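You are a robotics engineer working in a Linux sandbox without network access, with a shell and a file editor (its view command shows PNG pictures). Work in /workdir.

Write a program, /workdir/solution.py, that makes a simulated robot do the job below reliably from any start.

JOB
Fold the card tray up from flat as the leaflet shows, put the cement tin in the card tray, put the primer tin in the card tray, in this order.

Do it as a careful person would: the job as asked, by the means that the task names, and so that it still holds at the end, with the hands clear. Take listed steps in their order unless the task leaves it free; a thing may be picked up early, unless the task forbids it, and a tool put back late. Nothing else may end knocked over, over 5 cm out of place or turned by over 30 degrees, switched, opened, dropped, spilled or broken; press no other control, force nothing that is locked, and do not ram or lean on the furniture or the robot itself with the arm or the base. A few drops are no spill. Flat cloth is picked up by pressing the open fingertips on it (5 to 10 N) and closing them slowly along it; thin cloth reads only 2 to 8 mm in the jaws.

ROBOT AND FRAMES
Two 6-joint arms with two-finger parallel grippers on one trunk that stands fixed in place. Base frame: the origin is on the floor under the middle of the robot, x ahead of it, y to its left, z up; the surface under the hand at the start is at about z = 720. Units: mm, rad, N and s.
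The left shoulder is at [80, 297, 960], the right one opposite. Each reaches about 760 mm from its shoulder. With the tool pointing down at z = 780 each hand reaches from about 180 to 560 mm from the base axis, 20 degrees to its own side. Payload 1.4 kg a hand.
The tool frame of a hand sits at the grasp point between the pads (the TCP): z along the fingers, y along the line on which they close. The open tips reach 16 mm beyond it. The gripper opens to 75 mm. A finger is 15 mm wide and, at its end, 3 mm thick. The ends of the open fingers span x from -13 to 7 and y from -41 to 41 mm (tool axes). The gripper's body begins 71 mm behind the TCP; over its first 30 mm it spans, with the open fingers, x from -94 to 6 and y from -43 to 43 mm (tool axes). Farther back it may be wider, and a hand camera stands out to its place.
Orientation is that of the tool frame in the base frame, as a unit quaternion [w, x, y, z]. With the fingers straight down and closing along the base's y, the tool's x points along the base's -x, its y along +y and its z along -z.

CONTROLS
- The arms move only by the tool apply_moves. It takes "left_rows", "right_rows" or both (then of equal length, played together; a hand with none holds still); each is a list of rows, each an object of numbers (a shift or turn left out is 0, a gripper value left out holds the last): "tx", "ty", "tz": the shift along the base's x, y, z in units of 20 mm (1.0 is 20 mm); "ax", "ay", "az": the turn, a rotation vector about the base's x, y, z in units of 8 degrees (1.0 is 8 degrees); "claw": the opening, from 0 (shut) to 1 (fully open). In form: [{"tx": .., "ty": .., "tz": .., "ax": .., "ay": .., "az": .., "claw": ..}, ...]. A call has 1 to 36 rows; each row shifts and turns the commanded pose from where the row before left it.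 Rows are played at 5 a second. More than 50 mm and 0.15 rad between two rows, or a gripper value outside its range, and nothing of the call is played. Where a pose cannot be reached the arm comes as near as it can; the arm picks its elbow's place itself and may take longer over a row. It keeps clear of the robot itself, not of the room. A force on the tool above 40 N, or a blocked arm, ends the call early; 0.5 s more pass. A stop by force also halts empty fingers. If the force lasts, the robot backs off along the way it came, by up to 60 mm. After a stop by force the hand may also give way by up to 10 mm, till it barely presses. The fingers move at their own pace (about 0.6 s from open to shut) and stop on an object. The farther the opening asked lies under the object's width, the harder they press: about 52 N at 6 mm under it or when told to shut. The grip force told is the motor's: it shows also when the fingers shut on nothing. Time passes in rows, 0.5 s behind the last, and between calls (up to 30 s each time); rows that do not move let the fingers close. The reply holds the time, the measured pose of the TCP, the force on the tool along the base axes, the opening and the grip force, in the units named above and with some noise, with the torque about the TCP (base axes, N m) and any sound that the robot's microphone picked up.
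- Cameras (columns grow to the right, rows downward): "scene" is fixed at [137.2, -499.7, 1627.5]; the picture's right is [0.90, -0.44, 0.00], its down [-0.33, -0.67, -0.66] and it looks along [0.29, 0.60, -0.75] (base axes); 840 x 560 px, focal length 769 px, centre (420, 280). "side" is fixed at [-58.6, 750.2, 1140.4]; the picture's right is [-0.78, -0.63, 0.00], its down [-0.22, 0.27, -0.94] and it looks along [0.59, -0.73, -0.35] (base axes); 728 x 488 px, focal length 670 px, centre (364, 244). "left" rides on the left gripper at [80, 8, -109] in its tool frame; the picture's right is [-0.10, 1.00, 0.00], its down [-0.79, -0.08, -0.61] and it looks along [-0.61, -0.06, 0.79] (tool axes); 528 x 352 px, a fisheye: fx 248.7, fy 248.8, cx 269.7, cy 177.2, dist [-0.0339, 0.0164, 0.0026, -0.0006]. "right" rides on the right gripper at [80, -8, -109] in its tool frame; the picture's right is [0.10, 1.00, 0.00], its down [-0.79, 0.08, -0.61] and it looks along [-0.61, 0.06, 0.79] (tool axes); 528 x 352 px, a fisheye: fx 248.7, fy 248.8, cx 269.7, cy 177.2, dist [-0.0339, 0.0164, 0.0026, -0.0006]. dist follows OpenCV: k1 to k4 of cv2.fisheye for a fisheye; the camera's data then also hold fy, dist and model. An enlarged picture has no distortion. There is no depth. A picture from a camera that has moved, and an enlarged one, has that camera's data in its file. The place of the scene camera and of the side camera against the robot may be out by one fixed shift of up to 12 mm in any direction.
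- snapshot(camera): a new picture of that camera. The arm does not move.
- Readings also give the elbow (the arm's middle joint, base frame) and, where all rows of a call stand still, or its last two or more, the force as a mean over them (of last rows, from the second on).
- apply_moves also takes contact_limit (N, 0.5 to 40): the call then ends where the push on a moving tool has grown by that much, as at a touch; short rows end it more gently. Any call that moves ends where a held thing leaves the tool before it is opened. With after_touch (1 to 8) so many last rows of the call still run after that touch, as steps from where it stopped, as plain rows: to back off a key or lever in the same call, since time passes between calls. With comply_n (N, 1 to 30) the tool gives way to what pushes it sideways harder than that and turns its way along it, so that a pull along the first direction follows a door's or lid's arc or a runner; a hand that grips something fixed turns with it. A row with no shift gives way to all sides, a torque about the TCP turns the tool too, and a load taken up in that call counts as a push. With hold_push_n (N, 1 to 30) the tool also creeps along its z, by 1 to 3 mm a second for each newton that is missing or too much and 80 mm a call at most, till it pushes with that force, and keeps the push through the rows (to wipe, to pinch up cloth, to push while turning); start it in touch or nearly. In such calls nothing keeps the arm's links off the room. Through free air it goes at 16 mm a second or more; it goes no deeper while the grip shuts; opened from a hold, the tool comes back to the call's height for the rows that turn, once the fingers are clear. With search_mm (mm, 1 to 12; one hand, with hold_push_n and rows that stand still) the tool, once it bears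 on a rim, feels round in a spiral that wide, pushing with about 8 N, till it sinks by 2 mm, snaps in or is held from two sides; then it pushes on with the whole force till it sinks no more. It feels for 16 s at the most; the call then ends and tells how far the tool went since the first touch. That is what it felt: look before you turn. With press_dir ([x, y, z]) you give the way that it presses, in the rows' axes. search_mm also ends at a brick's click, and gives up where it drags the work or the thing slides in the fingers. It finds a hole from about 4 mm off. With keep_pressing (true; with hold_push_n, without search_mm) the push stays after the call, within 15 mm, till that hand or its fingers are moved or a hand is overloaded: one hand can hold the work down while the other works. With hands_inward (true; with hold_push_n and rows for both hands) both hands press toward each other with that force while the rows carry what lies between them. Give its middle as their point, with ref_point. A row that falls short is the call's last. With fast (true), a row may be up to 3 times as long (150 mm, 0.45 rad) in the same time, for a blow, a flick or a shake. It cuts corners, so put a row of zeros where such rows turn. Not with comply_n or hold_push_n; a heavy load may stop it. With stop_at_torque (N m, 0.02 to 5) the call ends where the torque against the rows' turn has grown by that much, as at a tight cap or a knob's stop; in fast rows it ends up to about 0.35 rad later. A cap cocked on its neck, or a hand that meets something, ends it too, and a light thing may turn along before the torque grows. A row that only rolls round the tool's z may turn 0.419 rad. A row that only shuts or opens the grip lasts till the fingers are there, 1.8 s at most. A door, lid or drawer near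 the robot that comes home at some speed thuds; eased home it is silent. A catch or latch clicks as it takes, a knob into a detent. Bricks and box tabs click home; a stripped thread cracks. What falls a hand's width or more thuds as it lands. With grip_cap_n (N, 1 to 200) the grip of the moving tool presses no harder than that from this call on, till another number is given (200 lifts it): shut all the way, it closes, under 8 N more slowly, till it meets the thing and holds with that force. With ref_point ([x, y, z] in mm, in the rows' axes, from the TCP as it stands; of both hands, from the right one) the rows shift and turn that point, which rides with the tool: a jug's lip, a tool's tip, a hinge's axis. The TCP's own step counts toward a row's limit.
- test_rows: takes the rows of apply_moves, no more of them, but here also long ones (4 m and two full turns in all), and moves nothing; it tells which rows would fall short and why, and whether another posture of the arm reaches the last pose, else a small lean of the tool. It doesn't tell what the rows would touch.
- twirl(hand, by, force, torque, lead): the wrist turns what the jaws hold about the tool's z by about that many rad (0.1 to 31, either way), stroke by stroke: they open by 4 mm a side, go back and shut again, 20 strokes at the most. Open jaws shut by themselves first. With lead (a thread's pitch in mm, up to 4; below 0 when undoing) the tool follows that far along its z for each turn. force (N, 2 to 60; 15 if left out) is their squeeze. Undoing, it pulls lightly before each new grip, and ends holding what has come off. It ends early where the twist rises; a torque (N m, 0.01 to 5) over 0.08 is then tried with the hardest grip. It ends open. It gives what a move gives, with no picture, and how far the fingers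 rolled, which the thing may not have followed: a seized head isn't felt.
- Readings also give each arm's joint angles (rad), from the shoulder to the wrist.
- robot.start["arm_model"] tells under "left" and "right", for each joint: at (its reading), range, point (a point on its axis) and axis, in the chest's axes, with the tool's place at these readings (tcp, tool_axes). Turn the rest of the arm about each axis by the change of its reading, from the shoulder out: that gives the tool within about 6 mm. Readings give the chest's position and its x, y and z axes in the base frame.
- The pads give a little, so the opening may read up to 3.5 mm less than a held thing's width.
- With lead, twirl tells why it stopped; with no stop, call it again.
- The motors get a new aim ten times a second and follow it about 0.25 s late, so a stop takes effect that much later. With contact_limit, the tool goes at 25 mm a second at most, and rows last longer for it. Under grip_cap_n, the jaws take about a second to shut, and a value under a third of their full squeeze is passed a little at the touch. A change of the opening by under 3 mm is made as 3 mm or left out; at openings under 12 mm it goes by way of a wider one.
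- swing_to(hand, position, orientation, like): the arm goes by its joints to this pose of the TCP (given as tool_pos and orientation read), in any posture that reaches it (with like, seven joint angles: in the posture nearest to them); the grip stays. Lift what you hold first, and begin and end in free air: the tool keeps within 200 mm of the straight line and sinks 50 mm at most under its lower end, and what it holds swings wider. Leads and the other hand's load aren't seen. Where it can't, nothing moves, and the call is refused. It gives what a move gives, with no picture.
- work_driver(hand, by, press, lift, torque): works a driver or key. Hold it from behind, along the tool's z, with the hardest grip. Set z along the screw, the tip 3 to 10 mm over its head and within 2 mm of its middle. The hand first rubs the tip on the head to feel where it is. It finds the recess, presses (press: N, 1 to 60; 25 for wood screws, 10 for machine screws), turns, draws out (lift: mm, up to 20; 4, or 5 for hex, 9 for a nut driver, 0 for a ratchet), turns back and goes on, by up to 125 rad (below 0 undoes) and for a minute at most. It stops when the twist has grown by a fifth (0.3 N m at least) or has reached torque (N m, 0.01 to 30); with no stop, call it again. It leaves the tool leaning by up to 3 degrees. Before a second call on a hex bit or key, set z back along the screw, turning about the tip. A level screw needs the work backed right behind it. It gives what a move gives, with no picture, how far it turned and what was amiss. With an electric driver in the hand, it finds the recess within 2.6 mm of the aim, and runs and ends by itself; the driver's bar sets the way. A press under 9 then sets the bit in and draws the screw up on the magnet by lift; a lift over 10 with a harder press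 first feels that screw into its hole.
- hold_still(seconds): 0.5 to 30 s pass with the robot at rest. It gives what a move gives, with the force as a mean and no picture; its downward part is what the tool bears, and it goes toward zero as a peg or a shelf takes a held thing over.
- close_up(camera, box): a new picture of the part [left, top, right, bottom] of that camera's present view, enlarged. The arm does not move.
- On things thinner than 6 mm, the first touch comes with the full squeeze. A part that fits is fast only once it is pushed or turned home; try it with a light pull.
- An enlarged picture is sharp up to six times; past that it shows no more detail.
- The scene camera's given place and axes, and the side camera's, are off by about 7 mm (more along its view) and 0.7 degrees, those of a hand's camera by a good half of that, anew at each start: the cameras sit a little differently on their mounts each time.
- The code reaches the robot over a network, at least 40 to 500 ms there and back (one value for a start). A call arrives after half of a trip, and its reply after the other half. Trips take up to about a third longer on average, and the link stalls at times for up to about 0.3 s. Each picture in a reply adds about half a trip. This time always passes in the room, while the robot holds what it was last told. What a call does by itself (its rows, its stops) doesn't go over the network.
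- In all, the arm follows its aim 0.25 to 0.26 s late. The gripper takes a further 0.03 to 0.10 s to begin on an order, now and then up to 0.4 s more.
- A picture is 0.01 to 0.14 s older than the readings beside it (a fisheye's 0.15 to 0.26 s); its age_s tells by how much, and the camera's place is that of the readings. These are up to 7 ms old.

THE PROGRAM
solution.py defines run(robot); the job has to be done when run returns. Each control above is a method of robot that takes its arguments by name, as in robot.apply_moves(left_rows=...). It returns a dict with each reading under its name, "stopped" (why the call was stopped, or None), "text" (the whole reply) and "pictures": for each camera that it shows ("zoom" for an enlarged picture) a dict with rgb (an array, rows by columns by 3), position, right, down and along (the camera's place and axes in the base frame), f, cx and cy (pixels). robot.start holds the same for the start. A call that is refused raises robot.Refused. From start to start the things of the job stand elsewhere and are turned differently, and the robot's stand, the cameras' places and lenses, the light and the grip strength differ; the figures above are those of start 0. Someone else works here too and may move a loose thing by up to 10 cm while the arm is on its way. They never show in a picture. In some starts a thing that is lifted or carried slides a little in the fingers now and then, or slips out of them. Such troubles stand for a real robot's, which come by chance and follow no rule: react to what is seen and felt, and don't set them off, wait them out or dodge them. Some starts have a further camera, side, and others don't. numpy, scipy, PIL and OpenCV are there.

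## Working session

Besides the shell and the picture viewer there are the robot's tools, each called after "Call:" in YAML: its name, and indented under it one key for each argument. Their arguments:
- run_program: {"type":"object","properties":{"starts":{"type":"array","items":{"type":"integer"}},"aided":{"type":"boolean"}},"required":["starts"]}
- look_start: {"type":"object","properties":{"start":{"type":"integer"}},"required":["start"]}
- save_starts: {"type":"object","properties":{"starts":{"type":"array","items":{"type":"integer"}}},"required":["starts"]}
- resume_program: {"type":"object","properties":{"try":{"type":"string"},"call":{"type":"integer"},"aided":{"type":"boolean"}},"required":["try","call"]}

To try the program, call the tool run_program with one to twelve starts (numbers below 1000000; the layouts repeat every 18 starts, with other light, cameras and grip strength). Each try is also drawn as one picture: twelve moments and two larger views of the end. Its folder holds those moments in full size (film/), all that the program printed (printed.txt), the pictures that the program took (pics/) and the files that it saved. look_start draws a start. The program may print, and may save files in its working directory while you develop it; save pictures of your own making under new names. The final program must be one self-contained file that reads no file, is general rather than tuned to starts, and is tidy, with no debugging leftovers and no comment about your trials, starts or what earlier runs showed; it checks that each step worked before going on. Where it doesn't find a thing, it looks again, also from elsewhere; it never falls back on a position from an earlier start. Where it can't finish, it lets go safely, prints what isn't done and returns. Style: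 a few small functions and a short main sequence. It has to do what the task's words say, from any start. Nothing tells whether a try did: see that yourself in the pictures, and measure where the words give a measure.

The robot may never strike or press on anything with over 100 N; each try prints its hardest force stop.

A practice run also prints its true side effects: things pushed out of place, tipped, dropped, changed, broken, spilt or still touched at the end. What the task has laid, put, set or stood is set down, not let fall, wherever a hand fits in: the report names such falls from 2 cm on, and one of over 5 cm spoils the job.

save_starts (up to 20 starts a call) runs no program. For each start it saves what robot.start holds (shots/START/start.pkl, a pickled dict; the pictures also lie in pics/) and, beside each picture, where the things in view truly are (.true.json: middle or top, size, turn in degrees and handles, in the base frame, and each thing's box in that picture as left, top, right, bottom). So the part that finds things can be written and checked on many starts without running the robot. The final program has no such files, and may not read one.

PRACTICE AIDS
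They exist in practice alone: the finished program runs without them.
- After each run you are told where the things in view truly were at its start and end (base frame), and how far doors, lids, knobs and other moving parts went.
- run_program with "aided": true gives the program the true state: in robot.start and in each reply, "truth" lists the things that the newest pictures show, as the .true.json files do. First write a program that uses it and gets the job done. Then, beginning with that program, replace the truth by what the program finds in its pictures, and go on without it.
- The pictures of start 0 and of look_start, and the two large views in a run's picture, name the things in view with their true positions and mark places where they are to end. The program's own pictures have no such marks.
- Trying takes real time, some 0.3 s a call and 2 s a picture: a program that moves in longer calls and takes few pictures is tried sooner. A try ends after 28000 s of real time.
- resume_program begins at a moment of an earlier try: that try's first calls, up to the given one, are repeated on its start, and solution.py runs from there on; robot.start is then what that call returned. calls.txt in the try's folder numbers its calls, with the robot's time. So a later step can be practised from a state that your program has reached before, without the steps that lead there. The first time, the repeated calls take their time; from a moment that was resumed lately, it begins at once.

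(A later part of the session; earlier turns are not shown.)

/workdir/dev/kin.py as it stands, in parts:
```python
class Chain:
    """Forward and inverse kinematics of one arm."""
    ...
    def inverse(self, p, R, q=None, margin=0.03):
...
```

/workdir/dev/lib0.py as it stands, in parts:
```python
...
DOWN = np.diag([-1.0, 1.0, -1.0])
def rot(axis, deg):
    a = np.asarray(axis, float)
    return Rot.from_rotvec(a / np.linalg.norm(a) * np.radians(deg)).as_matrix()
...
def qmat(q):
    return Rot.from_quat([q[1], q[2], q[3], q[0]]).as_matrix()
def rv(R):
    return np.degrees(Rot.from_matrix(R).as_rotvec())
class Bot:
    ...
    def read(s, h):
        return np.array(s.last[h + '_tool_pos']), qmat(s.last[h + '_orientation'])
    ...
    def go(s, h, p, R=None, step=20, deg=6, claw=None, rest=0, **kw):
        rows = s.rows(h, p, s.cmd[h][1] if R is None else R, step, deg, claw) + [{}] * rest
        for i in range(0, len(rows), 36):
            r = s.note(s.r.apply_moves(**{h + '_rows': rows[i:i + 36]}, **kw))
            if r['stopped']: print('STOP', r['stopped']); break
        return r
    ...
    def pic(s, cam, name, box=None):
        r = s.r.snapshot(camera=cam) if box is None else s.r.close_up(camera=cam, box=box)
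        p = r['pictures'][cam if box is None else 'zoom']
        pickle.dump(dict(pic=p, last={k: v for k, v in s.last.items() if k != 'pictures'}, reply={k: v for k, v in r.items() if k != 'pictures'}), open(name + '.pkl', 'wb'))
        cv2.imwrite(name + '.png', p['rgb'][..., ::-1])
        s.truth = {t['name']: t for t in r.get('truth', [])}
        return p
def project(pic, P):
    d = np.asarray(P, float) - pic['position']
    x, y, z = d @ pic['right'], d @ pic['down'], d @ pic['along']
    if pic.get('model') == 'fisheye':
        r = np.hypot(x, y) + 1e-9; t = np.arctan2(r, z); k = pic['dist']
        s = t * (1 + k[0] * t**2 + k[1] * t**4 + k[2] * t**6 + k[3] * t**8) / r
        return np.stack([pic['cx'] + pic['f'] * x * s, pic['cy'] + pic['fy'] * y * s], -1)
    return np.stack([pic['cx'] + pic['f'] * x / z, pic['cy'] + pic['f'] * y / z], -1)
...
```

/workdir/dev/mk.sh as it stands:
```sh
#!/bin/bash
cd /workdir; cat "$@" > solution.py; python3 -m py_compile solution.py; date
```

```bash
cd /workdir
python3 - <<'EOF'
import pickle, cv2, numpy as np
exec(open('dev/lib0.py').read())
ims=[]
for s,h in ((0,'left'),(3,'left'),(5,'right'),(7,'left')):
    st=pickle.load(open(f'shots/{s}/start.pkl','rb')); pic=st['pictures'][h]
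    p=np.array(st[h+'_tool_pos']); R=qmat(st[h+'_orientation'])
    print(np.round((pic['position']-p)@R,2), np.round(np.array([pic['right'],pic['down'],pic['along']])@R,4).ravel().tolist(), pic['f'],pic['cx'],pic['cy'],pic['dist'].tolist())
    im=cv2.resize(pic['rgb'][110:330,100:460,::-1],None,fx=2.2,fy=2.2,interpolation=cv2.INTER_CUBIC)
    im=(255*(im/255.)**0.6).astype('u1')
    for sg in (1,-1):
        for poly in ([(6.5,37.5,-60),(6.5,37.5,16),(-6,37.5,16),(-49,37.5,-32)],[(6.5,37.5+22,-59),(6.5,37.5+8,-14),(6.5,40.3,16),(6.5,37.5,16)]):
            P=np.array(poly)*[1,sg,1]; P=np.concatenate([np.linspace(a,b,10) for a,b in zip(P,P[1:])])
            q=(project(pic,p+P@R.T)-[100,110])*2.2
            cv2.polylines(im,[np.round(q*8).astype('i4')],False,(0,0,255),1,cv2.LINE_AA,3)
    ims.append(im)
cv2.imwrite('dev/t.png',np.vstack([np.hstack(ims[:2]),np.hstack(ims[2:])]))
EOF
```

```text
[  80.2    7.8 -108.9] [-0.0987, 0.9951, 0.0, -0.7863, -0.0779, -0.6128, -0.6099, -0.0604, 0.7901] 248.7 269.7 177.2 [-0.0339, 0.0164, 0.0026, -0.0006]
[  80.2    7.8 -109. ] [-0.0972, 0.9953, 0.0014, -0.7865, -0.076, -0.6129, -0.6099, -0.0607, 0.7902] 248.7 269.7 177.2 [-0.0339, 0.0164, 0.0026, -0.0006]
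[  80.3   -8.  -109.2] [0.0998, 0.995, 0.0001, -0.7872, 0.079, -0.6116, -0.6086, 0.061, 0.7912] 248.7 269.7 177.2 [-0.0339, 0.0164, 0.0026, -0.0006]
[  80.1    7.9 -109.1] [-0.0971, 0.9953, -0.0011, -0.787, -0.0774, -0.612, -0.6092, -0.0586, 0.7909] 248.7 269.7 177.2 [-0.0339, 0.0164, 0.0026, -0.0006]
```

View /workdir/dev/t.png

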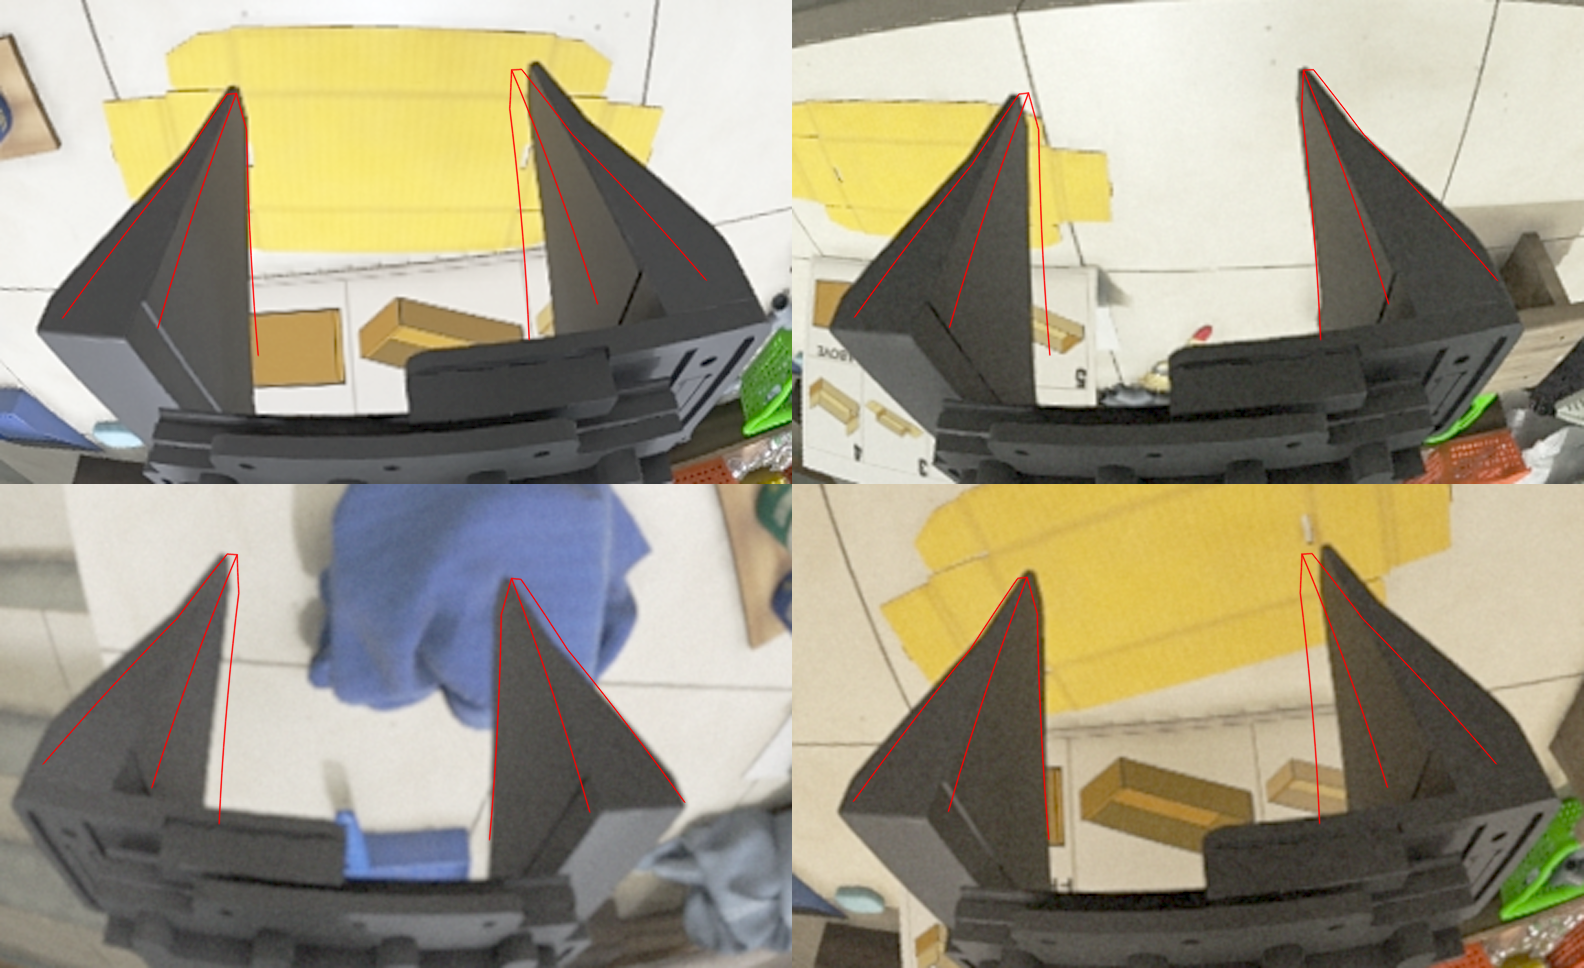

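```bash
cd /workdir && cat > dev/vis.py <<'EOF'
TABLE, CARD = 720.0, 2.5
def pose(R=np.eye(3), p=(0, 0, 0)):
    T = np.eye(4); T[:3, :3] = R; T[:3, 3] = p
    return T
def apply(T, P):
    return np.asarray(P, float) @ T[:3, :3].T + T[:3, 3]
def nudge(x):
    return pose(Rot.from_rotvec(np.radians(x[3:6])).as_matrix(), x[:3])
def about(point, axis, deg):
    R = rot(axis, deg)
    return pose(R, point - R @ point)
def make_panels():
    """name: (parent, point on the hinge, hinge axis, outline, which sides of the outline are cut)"""
    out = {'floor': (None, None, None, [(108.3, -51.5), (108.3, 51.5), (-108.3, 51.5), (-108.3, -51.5)], [])}
    for s in (1, -1):
        out['wall', s] = ('floor', (0, 51.5 * s), s * X, [(104.8, 51.5 * s), (104.8, 99.8 * s), (-104.8, 99.8 * s), (-104.8, 51.5 * s)], [1])
    for e in (1, -1):
        for s in (1, -1):
            ear = np.array([(104.8, 54.8), (147.5, 54.8), (151.5, 58.6), (151.5, 81.3), (127, 96.2), (104.8, 97.6)]) * (e, s)
            out['ear', e, s] = (('wall', s), (104.8 * e, 0), -e * Y, ear, [0, 1, 2, 3, 4])
        for name, parent, u0, u1, v0, v1, cut in (('outer', 'floor', 108.3, 156.3, 53, 53, [0, 2]),
                                                   ('top', ('outer', e), 156.3, 163, 48.8, 48.4, [0, 2])):
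            out[name, e] = (parent, (u0 * e, 0), -e * Y, [(u0 * e, -v0), (u1 * e, -v1), (u1 * e, v1), (u0 * e, v0)], cut)
        inner = np.array([(163, -48.4), (208, -45.8), (208, -10), (211, -8), (211, 8), (208, 10), (208, 45.8), (163, 48.4)]) * (e, 1)
        out['inner', e] = (('top', e), (163 * e, 0), -e * Y, inner, [0, 1, 5, 6])
    return out
PANELS = make_panels()
HINGES = [n for n in PANELS if n != 'floor']
def panel_poses(place, angle):
    """Pose of each panel; a panel's own frame is that of the flat blank, z = 0 in the middle of the card."""
    T = {'floor': pose(rot(Z, place[2]), (place[0], place[1], TABLE + CARD / 2))}
    for n in HINGES:
        parent, point, axis = PANELS[n][:3]
        T[n] = T[parent] @ about(np.array([*point, 0.0]), axis, angle.get(n, 0.0))
    return T
def make_rim(spacing=4.0):
    rim = {}
    for n, (_, _, _, poly, cut) in PANELS.items():
        poly = np.array(poly, float); pts = []
        for i in cut:
            a, b = poly[i], poly[(i + 1) % len(poly)]
            length = np.linalg.norm(b - a); t = (b - a) / length
            out = np.array([t[1], -t[0]]); out *= np.sign(out @ (a - poly.mean(0)))
            k = max(1, int(length / spacing))
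            pts += [[*(a + (b - a) * f), 0, *t, 0, *out, 0] for f in (np.arange(k) + 0.5) / k]
        if pts: rim[n] = np.array(pts).reshape(-1, 3, 3)
    return rim
RIM = make_rim()
class View:
    """A picture with its lens, and the camera's pose in the base frame."""
    def __init__(self, pic):
        self.pic = pic
        self.T = pose(Rot.from_matrix(np.stack([pic['right'], pic['down'], pic['along']], 1)).as_matrix(), pic['position'])
        self.rgb = cv2.GaussianBlur(pic['rgb'].astype(np.float32), (0, 0), 0.7)
        r, g, b = self.rgb.transpose(2, 0, 1)
        self.light = self.rgb.max(2)
        self.chroma = np.minimum(r, g * 1.15) - b
        self.yellow = self.chroma / (self.light + 12)
    def pixels(self, P, T=None):
        T = self.T if T is None else T
        x, y, z = np.moveaxis((np.asarray(P, float) - T[:3, 3]) @ T[:3, :3], -1, 0)
        pic = self.pic
        if pic.get('model') == 'fisheye':
            r = np.hypot(x, y) + 1e-9
            t = np.arctan2(r, z)
            s = t * np.polyval([*pic['dist'][::-1], 1], t * t) / r
            return np.stack([pic['cx'] + pic['f'] * x * s, pic['cy'] + pic['fy'] * y * s], -1)
        z = np.maximum(z, 1e-3)
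        return np.stack([pic['cx'] + pic['f'] * x / z, pic['cy'] + pic['f'] * y / z], -1) - 0.5
    def sample(self, image, uv, outside=0.0):
        uv = np.clip(uv, -9, 9999).astype(np.float32)
        return cv2.remap(image, uv[..., 0], uv[..., 1], cv2.INTER_LINEAR, borderValue=outside)
def edge_search(view, image, uv, normal, reach):
    """Along each normal, where the image falls most steeply: (offset in pixels, size of the fall)."""
    steps = np.arange(-reach - 1.5, reach + 1.6, 0.5)
    line = view.sample(image, uv[:, None] + normal[:, None] * steps[:, None], np.nan)
    fall = np.nan_to_num(line[:, :-4] - line[:, 4:]); steps = steps[2:-2]
    best = (fall * np.exp(-0.5 * (steps / (reach + 1)) ** 2))[:, 1:-1].argmax(1) + 1
    a, b, c = (fall[np.arange(len(uv)), best + k] for k in (-1, 0, 1))
    return steps[best] + 0.5 * np.clip(0.5 * (a - c) / np.minimum(a - 2 * b + c, -1e-6), -1, 1), b
def unit(v):
    v = np.asarray(v, float)
    return v / (np.linalg.norm(v, axis=-1, keepdims=True) + 1e-12)
def image_normals(view, T, P, tangent, outward):
    uv = view.pixels(P, T)
    t = unit(view.pixels(P + tangent, T) - uv)
    n = np.stack([t[:, 1], -t[:, 0]], 1)
    return uv, n * np.sign(((view.pixels(P + outward, T) - uv) * n).sum(1))[:, None]
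def hits(eye, P, poses, skip):
    """For each sight line through P: the nearest other panel's distance, as a share of the distance to P."""
    nearest = np.full(len(P), np.inf)
    for n, T in poses.items():
        if n == skip: continue
        inv = np.linalg.inv(T); o, d = apply(inv, eye), (P - eye) @ inv[:3, :3].T
        s = -o[2] / np.where(np.abs(d[:, 2]) < 1e-9, 1e-9, d[:, 2])
        q = o[:2] + d[:, :2] * s[:, None]
        poly = HULLS[n]
        inside = (q @ poly[:, :2].T + poly[:, 2] < 0.5).all(1) & (s > 0)
        nearest = np.where(inside, np.minimum(nearest, s), nearest)
    return nearest
from scipy.spatial import ConvexHull
HULLS = {n: ConvexHull(np.array(p[3], float)).equations for n, p in PANELS.items()}
def rim_matches(view, T, poses, reach):
    """Pairs of a visible point of the card's cut rim and the edge that the picture shows for it."""
    eye, found = T[:3, 3], []
    for n, rim in RIM.items():
        R = poses[n][:3, :3]
        local = rim[:, 0] + Z * np.sign((eye - poses[n][:3, 3]) @ R[:, 2]) * CARD / 2
        P, tangent, outward = apply(poses[n], local), rim[:, 1] @ R.T, rim[:, 2] @ R.T
        sight = unit(eye - P); far = np.linalg.norm(eye - P, axis=1); px = far / view.pic['f']
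        cut = CARD * (sight * outward).sum(1) / px
        ok = (np.abs(sight @ R[:, 2]) > 0.15) & (hits(eye, P, poses, n) > 1 - 1.5 / far) & ((eye - P) @ T[:3, 2] < -0.3 * far)
        ok &= (cut > 1.5) | np.isinf(hits(eye, P + outward * np.maximum(2.5 * px, 3)[:, None], poses, n))
        if not ok.any(): continue
        uv, normal = image_normals(view, T, P[ok], tangent[ok], outward[ok])
        offset, fall = edge_search(view, view.chroma, uv, normal, reach)
        edge = uv + normal * offset[:, None]
        inner = view.sample(view.yellow, (edge - 2.5 * normal)[None])[0]
        chroma = view.sample(view.chroma, (edge - 2.5 * normal)[None])[0]
        beyond = view.sample(view.light, (edge + normal * (np.maximum(cut[ok], 0) + 3.5)[:, None])[None])[0]
        good = (inner > 0.4) & (fall > 0.2 * chroma) & (beyond > 0.45 * view.sample(view.light, (edge - 2.5 * normal)[None])[0])
        found.append((n, local[ok][good], edge[good], normal[good], int(ok.sum())))
    return found
def solve(residual, x, sigma, x0, scale, rounds=3):
    """Robust Gauss-Newton with a Gaussian prior (x0, sigma); parameters with sigma 0 stay."""
    free = np.flatnonzero(sigma > 0); x = x.copy()
    for _ in range(rounds):
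        r = residual(x)
        J = np.stack([(residual(x + 0.01 * np.eye(len(x))[i]) - r) / 0.01 for i in free], 1)
        w = 1 / (1 + (r / scale) ** 2) / max(scale, 1) ** 2
        H = J.T @ (J * w[:, None]) + np.diag(sigma[free] ** -2.0)
        x[free] -= np.linalg.solve(H, J.T @ (w * r) + (x - x0)[free] / sigma[free] ** 2)
    return x
def fit_card(views, place, angle, place_sigma, angle_sigma, view_sigma, reaches=(12, 8, 5, 3, 2)):
    """Fit the card's place, its hinge angles and the cameras' poses to the edges in the views."""
    x0 = np.r_[place, [angle.get(n, 0.0) for n in HINGES], np.zeros(6 * len(views))]
    sigma = np.r_[place_sigma, [angle_sigma.get(n, 0.0) for n in HINGES], np.ravel(view_sigma)].astype(float)
    k = 3 + len(HINGES)
    def unpack(x):
        return panel_poses(x[:3], dict(zip(HINGES, x[3:k]))), [v.T @ nudge(d) for v, d in zip(views, x[k:].reshape(-1, 6))]
    x = x0.copy()
    for reach in reaches:
        poses, cams = unpack(x)
        matches = [rim_matches(v, T, poses, reach) for v, T in zip(views, cams)]
        def residual(x):
            poses, cams = unpack(x); out = [np.zeros(1)]
            for v, T, m in zip(views, cams, matches):
                if m:
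                    P = np.concatenate([apply(poses[n], local) for n, local, *_ in m])
                    out.append(((v.pixels(P, T) - np.concatenate([a[2] for a in m])) * np.concatenate([a[3] for a in m])).sum(1))
            return np.concatenate(out)
        x = solve(residual, x, sigma, x0, reach / 3, 2)
    r = residual(x)[1:]
    return dict(place=x[:3], angle=dict(zip(HINGES, x[3:k])), cams=unpack(x)[1], good=int((np.abs(r) < 1.2).sum()), rms=float(np.median(np.abs(r))) if len(r) else 9,
                seen=sum(a[4] for m in matches for a in m), matches=matches)
def table_grid(x0, x1, y0, y1, step, z=TABLE + CARD):
    gx, gy = np.meshgrid(np.arange(x0, x1, step), np.arange(y0, y1, step))
    return np.stack([gx, gy, np.full(gx.shape, z)], -1)
def find_blank(views, step=5.0):
    """Rough place (x, y, turn) of the flat blank, and how well it fits."""
    grid = table_grid(0, 950, -500, 850, step)
    score = np.zeros(grid.shape[:2], np.float32)
    for v in views:
        uv = v.pixels(grid)
        yellow, light = v.sample(v.yellow, uv), v.sample(v.light, uv)
        front = (grid - v.T[:3, 3]) @ v.T[:3, 2] > 0.35 * np.linalg.norm(grid - v.T[:3, 3], axis=-1)
        score += np.where(yellow > 0.45, 1, -1) * (light > 75) * front
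    best, half = (-np.inf,), int(235 / step)
    for turn in range(0, 180, 3):
        shape = np.zeros((2 * half + 1,) * 2, np.uint8)
        for p in PANELS.values():
            cv2.fillPoly(shape, [np.round(np.array(p[3]) @ rot(Z, turn)[:2, :2].T / step + half).astype(np.int32)], 1)
        kernel = 2.0 * shape.astype(np.float32) - cv2.dilate(shape, np.ones((7, 7)))
        _, top, _, (i, j) = cv2.minMaxLoc(cv2.filter2D(score, -1, kernel, borderType=cv2.BORDER_CONSTANT))
        best = max(best, (top / np.abs(kernel).sum(), grid[j, i, 0], grid[j, i, 1], turn))
    return np.array(best[1:]), best[0]
def draw(view, T, fit, k=0, scale=2):
    im = cv2.resize(view.pic['rgb'][..., ::-1], None, fx=scale, fy=scale, interpolation=cv2.INTER_CUBIC)
    poses = panel_poses(fit['place'], fit['angle'])
    for n, p in PANELS.items():
        q = np.c_[np.array(p[3], float), np.full(len(p[3]), CARD / 2)]
        q = np.concatenate([np.linspace(a, b, 8) for a, b in zip(q, np.roll(q, -1, 0))])
        cv2.polylines(im, [np.round(np.clip(((view.pixels(apply(poses[n], q), T) + 0.5) * scale - 0.5), -1e4, 1e4) * 8).astype('i4')], True, (255, 0, 0), 1, cv2.LINE_AA, 3)
    if 'matches' in fit:
        for m in fit['matches'][k]:
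            for e in m[2]: cv2.circle(im, tuple(np.round((e + 0.5) * scale - 0.5).astype(int).tolist()), 1, (0, 0, 255), -1)
    return im
EOF
cat > dev/t_flat.py <<'EOF'
exec(open('dev/lib0.py').read()); exec(open('dev/vis.py').read())
import json,time
ims=[]
for s in range(18):
    st=pickle.load(open(f'shots/{s}/start.pkl','rb'))
    tr={t['name']:t for c in ('scene','left','side') for t in json.load(open(f'shots/{s}/pics/000_{c}.true.json'))['things']}['card tray']
    true=np.r_[tr['centre'][:2],tr['yaw']%180]
    t0=time.time()
    vs={c:View(st['pictures'][c]) for c in ('scene','side','left')}
    pl,sc=find_blank([vs['scene'],vs['left']]); t1=time.time()
    line=f'{s} rough {pl-true} {sc:.2f} '
    for c in ('scene','side'):
        f=fit_card([vs[c]],pl,{},[30,30,10],{},[[3,3,3,.3,.3,.3]]); line+=f" {c} {f['place']-true} {f['good']}/{f['seen']} {f['rms']:.2f}"
    v=vs['left']; f=fit_card([v],true,{},[0,0,0],{},[[10,10,10,4,4,4]],(20,12,8,5,3,2))
    D=f['cams'][0]@np.linalg.inv(v.T); p=np.array(st['left_tool_pos'])
    print(line,'| hand dp',apply(D,p)-p,'dR',rv(D[:3,:3]),f"{f['good']}/{f['seen']} {f['rms']:.2f}  t {t1-t0:.1f} {time.time()-t1:.1f}")
    if s in (0,3,5,12): ims.append(draw(v,f['cams'][0],f,scale=2)[150:600,100:950])
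cv2.imwrite('dev/t.png',np.vstack([np.hstack(ims[:2]),np.hstack(ims[2:])]))
EOF
python3 dev/t_flat.py
```

```text
0 rough [  2. -19.  -1.] 1.44  scene [ -0.3 -11.3  -0.3] 243/261 0.08 side [-1.   5.1 -0.3] 248/281 0.15 | hand dp [ 5.6  1.3 -6.8] dR [ 1.9  2.  -0.6] 202/260 0.12  t 0.3 0.3
1 rough [ 8. 10. -1.] 1.47  scene [ 7.5 20.6 -0.7] 215/260 0.21 side [ 4.5 11.8 -0.4] 240/261 0.12 | hand dp [-4.2  1.5  0.7] dR [-1.3 -1.1  0.3] 229/260 0.14  t 0.3 0.3
2 rough [10.  2.  0.] 1.46  scene [ 9.7 -4.3 -0.5] 259/261 0.10 side [-0.8 -5.6 -0.6] 249/259 0.07 | hand dp [-7.4  7.2  0.8] dR [ 1.6 -3.9 -6.1] 197/257 0.09  t 0.3 0.3
3 rough [10. 25.  0.] 1.09  scene [  0.8 -13.3   0.2] 256/256 0.12 side [10.3  5.6  0.5] 171/260 0.10 | hand dp [ 4.3 -3.2 -1.1] dR [-3.  -2.2  0.8] 206/257 0.12  t 0.3 0.3
4 rough [-6. -2.  2.] 1.61  scene [-0.9  4.1 -0.2] 261/261 0.12 side [12.4 -2.9  0.4] 188/259 0.10 | hand dp [-5.4 -1.7 -5.4] dR [ 0.8 -4.8 -3.8] 252/262 0.17  t 0.3 0.3
5 rough [  7. -14.   0.] 1.61  scene [-0.3 -7.1 -0.7] 255/265 0.17 side [ 1.1 -7.4 -0.5] 193/260 0.08 | hand dp [-1.2  5.4  0.5] dR [ 0.9  1.1 -1. ] 246/262 0.17  t 0.3 0.3
6 rough [-4.  4.  0.] 1.59  scene [-6.2 10.1 -0.1] 261/262 0.18 side [ 2.8 -1.4 -0.2] 257/261 0.12 | hand dp [-0.3  1.7 -3. ] dR [ 0.4 -1.8 -1.1] 212/259 0.13  t 0.2 0.3
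7 rough [10.  2. -1.] 1.32  scene [21.6 -2.8  0.2] 182/256 0.10 side [-2.2  4.8  0.1] 259/263 0.13 | hand dp [ 4.1  2.4 -6.9] dR [2.7 1.1 0.9] 219/261 0.19  t 0.4 0.3
8 rough [-3. -5. -1.] 1.75  scene [-0.7 -3.7 -0.3] 257/262 0.14 side [ 4.7 -4.8 -0.7] 236/258 0.10 | hand dp [ 0.1  1.5 -2.9] dR [ 0.6 -0.3 -0. ] 234/261 0.15  t 0.2 0.3
9 rough [-2. -2. -1.] 1.75  scene [ 3.9 -5.5  0.4] 245/256 0.15 side [5.4 3.6 0.3] 249/258 0.14 | hand dp [-9.2  1.4  3.6] dR [-1.  -2.2 -1.2] 244/262 0.18  t 0.3 0.3
10 rough [-18.   7.   0.] 1.31  scene [ -3.4 -10.7   0.5] 260/261 0.09 side [6.3 3.9 0.1] 257/261 0.12 | hand dp [-2.9 14.   0.5] dR [ 3.1  1.2 -0.5] 234/260 0.14  t 0.2 0.3
11 rough [-6. -1.  0.] 1.47  scene [-1.2  1.1 -0.3] 251/257 0.09 side [4.3 4.2 0. ] 258/282 0.16 | hand dp [-6.1  2.  -4.6] dR [-1.2  0.9 -0.5] 230/260 0.14  t 0.3 0.3
12 rough [2. 2. 1.] 1.44  scene [ -3.2 -12.8   1.1] 260/260 0.11 side [-0.4  4.5 -0.1] 255/270 0.11 | hand dp [ 2.8 -0.4 -1.3] dR [0.6 0.5 0.7] 164/259 0.12  t 0.2 0.3
13 rough [ 3.  7. -1.] 1.67  scene [ 4.6 10.7  1.2] 247/261 0.10 side [0.3 2.2 0.6] 250/261 0.10 | hand dp [  5.3   4.6 -13.3] dR [-1.2 -0.1  2. ] 238/260 0.14  t 0.2 0.3
14 rough [  8. -26.  -1.] 1.26  scene [  9.3 -11.7  -0.6] 261/264 0.15 side [10.   8.4 -0.1] 160/261 0.09 | hand dp [-7.6 -8.   0.7] dR [-2.2 -6.5  1.7] 232/262 0.19  t 0.2 0.3
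15 rough [-12.  31.  -1.] 1.52  scene [-12.8  13.4   1. ] 259/261 0.14 side [-1.7  6.8 -0.8] 262/263 0.13 | hand dp [-0.2 -3.9 -3. ] dR [ 0.5 -3.   1.2] 242/260 0.12  t 0.2 0.3
16 rough [-8.  4. -1.] 1.61  scene [ 0.8  3.  -0.6] 248/264 0.20 side [ 2.8  9.4 -0.1] 260/261 0.13 | hand dp [ 0.4 -0.1 -1.7] dR [-0.1 -0.5  2.4] 228/261 0.12  t 0.3 0.3
17 rough [ 24. -12.   1.] 1.39  scene [11.1 18.   0.1] 252/257 0.09 side [ 5.8 -1.8 -0.1] 260/263 0.12 | hand dp [ 2.9 -2.  -8.1] dR [-0.4 -2.2 -1.9] 238/261 0.14  t 0.2 0.3
```

View /workdir/dev/t.png

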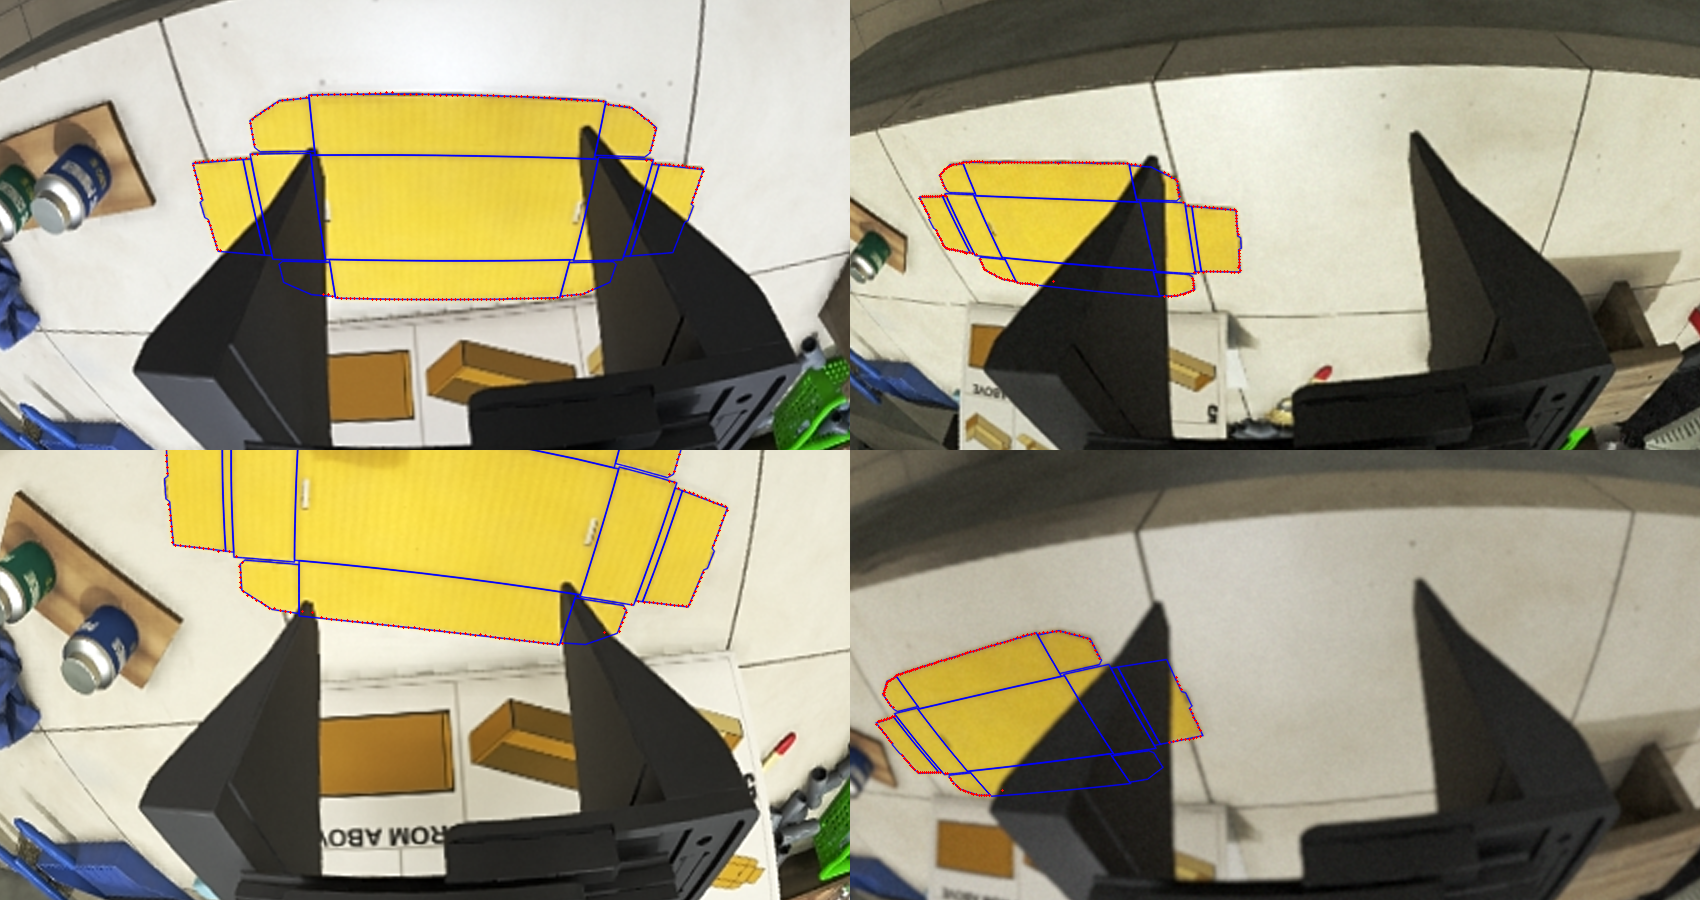

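```bash
cd /workdir
cat > dev/t_fing.py <<'EOF'
exec(open('dev/lib0.py').read()); exec(open('dev/vis.py').read())
np.set_printoptions(precision=2)
data=[]
for s in range(18):
    st=pickle.load(open(f'shots/{s}/start.pkl','rb'))
    for h in ('left','right'):
        v=View(st['pictures'][h]); tool=pose(qmat(st[h+'_orientation']),st[h+'_tool_pos'])
        data.append((v,np.linalg.inv(tool)@v.T,st[h+'_opening']))
# shape: gap offset, tip z, x front, t0,t1,t2,t3, flare x0, flare slope
sh0=np.array([1.,16,6.5,2.8,5,9,17,-6,0.9]); shs=np.array([3,0.3,1,1,2,2,3,1.5,.2])
def model(sh,op):
    g,zt,xf,t0,t1,t2,t3,x0,sl=sh; w=op/2+g; P=[];Tn=[];O=[]
    for sg in (1,-1):
        def seg(a,b,n,out):
            a=np.array(a)*[1,sg,1]; b=np.array(b)*[1,sg,1]
            for f in (np.arange(n)+.5)/n: P.append(a+(b-a)*f); Tn.append(unit(b-a)); O.append(np.array(out)*[1,sg,1])
        seg((xf,w+t0,13),(xf,w+t1,0),6,(0,1,0)); seg((xf,w+t1,0),(xf,w+t2,-15),6,(0,1,0)); seg((xf,w+t2,-15),(xf,w+t3,-40),8,(0,1,0))
        seg((x0-sl*3,w,13),(x0-sl*36,w,-20),14,(0,-1,0)); seg((xf,w+.9,zt),(xf,w+1.9,zt),4,(0,0,1))
    return np.array(P),np.array(Tn),np.array(O,float)
x0=np.r_[sh0,np.zeros(6*len(data))]; sig=np.r_[shs,np.tile([2.3,2.3,2.3,.25,.25,.25],len(data))]; x=x0.copy()
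for reach in (12,8,4,2,2):
    M=[]
    for i,(v,T,op) in enumerate(data):
        P,Tn,O=model(x[:9],op); Tc=T@nudge(x[9+6*i:15+6*i])
        uv,n=image_normals(v,Tc,P,Tn,O); off,fall=edge_search(v,-v.light,uv,n,reach)
        M.append((uv+n*off[:,None],n,fall>15))
    def res(x):
        P=model(x[:9],75)[0]
        return np.concatenate([(((v.pixels(P,T@nudge(x[9+6*i:15+6*i]))-M[i][0])*M[i][1]).sum(1))*M[i][2] for i,(v,T,op) in enumerate(data)])
    x=solve(res,x,sig,x0,reach/3,2); print(x[:9],np.median(np.abs(res(x))))
d=x[9:].reshape(-1,6); print(d.mean(0),d.std(0)); print(d[::2].mean(0),d[1::2].mean(0)); print(res(x).reshape(36,-1).mean(0))
EOF
python3 dev/t_fing.py
```

```text
[ 0.6  15.81  5.48  3.51  5.81  9.27 19.74 -7.14  0.72] 0.43970132431926046
[ 0.46 15.76  5.92  3.24  5.23  8.74 19.42 -6.85  0.72] 0.272790173922446
[ 0.57 15.5   6.03  3.    5.04  8.44 19.22 -7.41  0.71] 0.18856594308644337
[ 0.57 15.34  6.1   2.89  4.96  8.31 19.08 -7.43  0.71] 0.16758274356379754
[ 0.57 15.3   6.12  2.87  4.96  8.28 19.06 -7.4   0.71] 0.16617021814585842
[ 0.52 -0.11 -0.04  0.02  0.04  0.05] [1.88 2.38 4.52 0.08 0.07 0.16]
[ 0.16 -0.11  0.17  0.02  0.02  0.02] [ 0.89 -0.1  -0.25  0.01  0.07  0.08]
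[ 0.12  0.06 -0.03 -0.09 -0.12 -0.16 -0.13 -0.06  0.16  0.26  0.28 -0.05 -0.29 -0.22 -0.2  -0.18 -0.09 -0.03  0.02  0.04  0.22  0.07 -0.   -0.13 -0.35 -0.34 -0.35 -0.24 -0.07 -0.03  0.01  0.04  0.09
  0.21  0.07  0.03  0.04  0.08 -0.01  0.02 -0.08 -0.13 -0.15 -0.17 -0.07  0.01  0.21  0.4   0.42  0.02 -0.23 -0.18 -0.17 -0.07  0.02  0.01  0.01  0.21  0.34  0.23  0.15 -0.08 -0.2  -0.26 -0.17 -0.16
  0.01 -0.01  0.06  0.13  0.2   0.23  0.09  0.03  0.01 -0.01]
```

```bash
cd /workdir && cat >> dev/vis.py <<'EOF'
def finger_outline(opening):
    """Points, tangents and outward directions of the fingers' silhouette, in tool axes."""
    w = opening / 2 + 0.57
    parts = [((6.1, w + 2.9, 13), (6.1, w + 5.0, 0), 6, Y), ((6.1, w + 5.0, 0), (6.1, w + 8.3, -15), 6, Y),
             ((6.1, w + 8.3, -15), (6.1, w + 19.1, -40), 8, Y), ((-9.5, w, 13), (-33, w, -20), 14, -Y),
             ((6.1, w + 0.9, 15.3), (6.1, w + 1.9, 15.3), 4, Z)]
    rows = [np.array([np.add(a, np.subtract(b, a) * f), unit(np.subtract(b, a)), out]) * (1, side, 1)
            for side in (1, -1) for a, b, n, out in parts for f in (np.arange(n) + 0.5) / n]
    return np.array(rows).transpose(1, 0, 2)
def fit_mount(view, tool, opening):
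    """The hand camera's true pose in tool axes, from where it sees the open fingers."""
    mount, x = np.linalg.inv(tool) @ view.T, np.zeros(6)
    P, tangent, outward = finger_outline(opening)
    for reach in (14, 10, 6, 3, 2):
        uv, normal = image_normals(view, mount @ nudge(x), P, tangent, outward)
        offset, fall = edge_search(view, -view.light, uv, normal, reach)
        edge = uv + normal * offset[:, None]
        def residual(x):
            return ((view.pixels(P, mount @ nudge(x)) - edge) * normal).sum(1)[fall > 15]
        x = solve(residual, x, np.array([3, 3, 4.5, 0.2, 0.2, 0.2]), np.zeros(6), reach / 3)
    return mount @ nudge(x), np.mean(np.abs(residual(x)) < 0.8) * np.mean(fall > 15)
EOF
cat > dev/e4.py <<'EOF'
def run(robot):
    b = Bot(robot)
    rng = np.random.default_rng(1)
    b.pic('scene', 'sc'); c = np.array(b.truth['card tray']['centre'])
    h = 'left'; C = Chain(robot.start, h)
    n = 0
    while n < 36:
        p = c + [rng.uniform(-110, 0), rng.uniform(-60, 150), rng.uniform(45, 120)]
        R = rot(Y, rng.uniform(-40, 10)) @ rot(X, rng.uniform(-40, 30)) @ rot(Z, rng.uniform(-100, 100)) @ DOWN
        if C.inverse(p, R, margin=0.1) is None: continue
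        p0, R0 = b.cmd[h]; S = Slerp([0, 1], Rot.from_matrix([R0, R]))
        if any(C.inverse(p0 + (p - p0) * f, S(f).as_matrix(), margin=0.1) is None for f in np.linspace(0, 1, 8)): continue
        b.go(h, p, R, step=30, deg=8); b.pic(h, 'c%02d' % n); n += 1
        if n % 3 == 0:
            b.go(h, p + rng.normal(0, 6, 3), rot(rng.normal(0, 1, 3), 3) @ R); b.pic(h, 'c%02d' % n); n += 1
EOF
dev/mk.sh dev/lib0.py dev/kin.py dev/e4.py
```

```text
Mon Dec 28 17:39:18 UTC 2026
```

Call:
run_program:
  starts: [14]
  aided: true

```text
start 14: the program ran to its end; ended at 93 s after 75 calls; force stops 0; side effects: none; picture: runs/007_start14/film.png
truly, at the start (base frame, mm): card tray middle [377.0, 121.0, 721.0], turned -110.0 degrees; cement tin middle [530.0, -112.0, 764.0], turned 99.0 degrees; card tray inside top [380.0, 120.0, 723.0], turned -110.0 degrees; primer tin middle [432.0, -128.0, 764.0], turned 99.0 degrees; card tray front wall middle [306.0, 147.0, 721.0], turned to -0.0 degrees (shut 90.0, open 0.0); card tray back wall middle [448.0, 95.0, 721.0], turned to -0.0 degrees (shut 90.0, open 0.0); card tray left front ear middle [351.0, 266.0, 721.0], turned to 0.0 degrees (shut 90.0, open 0.0); card tray left outer wall middle [422.0, 246.0, 721.0], turned to 0.0 degrees (shut 90.0, open 0.0); card tray left wall top middle [432.0, 271.0, 721.0], turned to -0.0 degrees (shut 90.0, open 0.0); card tray left back ear middle [490.0, 215.0, 721.0], turned to 0.0 degrees (shut 90.0, open 0.0); card tray right front ear middle [263.0, 27.0, 721.0], turned to 0.0 degrees (shut 90.0, open 0.0); card tray right outer wall middle [331.0, -3.0, 721.0], turned to 0.0 degrees (shut 90.0, open 0.0); card tray left inner wall middle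 [441.0, 296.0, 721.0], turned to -0.0 degrees (shut 90.0, open 0.0); card tray right back ear middle [403.0, -23.0, 721.0], turned to 0.0 degrees (shut 90.0, open 0.0); card tray right wall top middle [322.0, -29.0, 721.0], turned to -0.0 degrees (shut 90.0, open 0.0); blue t-shirt middle [463.0, -456.0, 765.0], its own corners (two of the hem, then the upper outer ends) [[563.0, -500.0, 722.0], [530.0, -481.0, 721.0], [560.0, -416.0, 750.0], [560.0, -431.0, 724.0]], the middle of its top edge [405.0, -434.0, 798.0], 12% lying open
truly, at the end (base frame, mm): card tray middle [377.0, 121.0, 721.0], turned -110.0 degrees; cement tin middle [530.0, -112.0, 764.0], turned 99.0 degrees; card tray inside top [380.0, 120.0, 723.0], turned -110.0 degrees; primer tin middle [432.0, -128.0, 764.0], turned 99.0 degrees; card tray front wall middle [306.0, 147.0, 721.0], turned to -0.0 degrees (shut 90.0, open 0.0); card tray right front ear middle [263.0, 27.0, 721.0], turned to 0.0 degrees (shut 90.0, open 0.0); card tray right outer wall middle [331.0, -3.0, 721.0], turned to 0.0 degrees (shut 90.0, open 0.0); card tray left front ear middle [351.0, 266.0, 721.0], turned to 0.0 degrees (shut 90.0, open 0.0); card tray right wall top middle [322.0, -29.0, 721.0], turned to -0.0 degrees (shut 90.0, open 0.0); card tray right inner wall middle [313.0, -54.0, 721.0], turned to -0.0 degrees (shut 90.0, open 0.0); card tray back wall middle [448.0, 95.0, 721.0], turned to -0.0 degrees (shut 90.0, open 0.0); card tray left outer wall middle [422.0, 246.0, 721.0], turned to 0.0 degrees (shut 90.0, open 0.0); card tray right back ear middle [403.0, -23.0, 721.0], turned to 0.0 degrees (shut 90.0, open 0.0); card tray left wall top middle [432.0, 271.0, 721.0], turned to -0.0 degrees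 (shut 90.0, open 0.0); blue t-shirt middle [463.0, -456.0, 765.0], its own corners (two of the hem, then the upper outer ends) [[563.0, -500.0, 722.0], [530.0, -481.0, 721.0], [560.0, -416.0, 750.0], [560.0, -431.0, 724.0]], the middle of its top edge [405.0, -434.0, 798.0], 12% lying open; card tray left inner wall middle [441.0, 296.0, 721.0], turned to -0.0 degrees (shut 90.0, open 0.0)
truly, parts that move: card tray front wall turns from 90 (shut) to 0 (open) degrees: -0 at the start, -0 to -0 on the way, -0 at the end; card tray back wall turns from 90 (shut) to 0 (open) degrees: -0 at the start, -0 to -0 on the way, -0 at the end; card tray left front ear turns from 90 (shut) to 0 (open) degrees: 0 at the start, 0 to 0 on the way, 0 at the end; card tray left outer wall turns from 90 (shut) to 0 (open) degrees: 0 at the start, 0 to 0 on the way, 0 at the end; card tray left wall top turns from 90 (shut) to 0 (open) degrees: -0 at the start, -0 to -0 on the way, -0 at the end; card tray left back ear turns from 90 (shut) to 0 (open) degrees: 0 at the start, 0 to 0 on the way, 0 at the end; card tray right front ear turns from 90 (shut) to 0 (open) degrees: 0 at the start, 0 to 0 on the way, 0 at the end; card tray right outer wall turns from 90 (shut) to 0 (open) degrees: 0 at the start, 0 to 0 on the way, 0 at the end
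  NOTE left hand out of reach, approached as far as the arm can: row 5 (row 5: the arm would meet the robot's body; short by 14.0 mm and 0.07 rad)
  NOTE left hand out of reach, approached as far as the arm can: row 1 (row 1: the arm would meet the robot's body; short by 5.0 mm and 0.052 rad)
  NOTE left hand out of reach, approached as far as the arm can: row 2 (row 2: the arm would meet the robot's body; short by 8.0 mm and 0.14 rad)
  NOTE left hand out of reach, approached as far as the arm can: row 14 (row 14: joint 6 at its end (1 is at the shoulder); short by 2.0 mm and 0.122 rad)
  NOTE left hand out of reach, approached as far as the arm can: row 1 (row 1: joint 6 at its end (1 is at the shoulder); short by 12.0 mm and 0.105 rad)
  NOTE left hand out of reach, approached as far as the arm can: row 12 (row 12: the arm would meet the robot's body; short by 5.0 mm and 0.14 rad)
  NOTE left hand out of reach, approached as far as the arm can: row 1 (row 1: the arm would meet the robot's body; short by 19.0 mm and 0.122 rad)
  NOTE left hand out of reach, approached as far as the arm can: row 1 (row 1: the arm would meet the robot's body; short by 11.0 mm and 0.052 rad)
  NOTE left hand out of reach, approached as far as the arm can: row 7 (row 7: joint 6 at its end (1 is at the shoulder); short by 2.0 mm and 0.07 rad)
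  NOTE left hand out of reach, approached as far as the arm can: row 1 (row 1: joint 6 at its end (1 is at the shoulder); short by 8.0 mm and 0.052 rad)
  NOTE left hand out of reach, approached as far as the arm can: row 8 (row 8: the arm would meet the robot's body; short by 5.0 mm and 0.14 rad)
```

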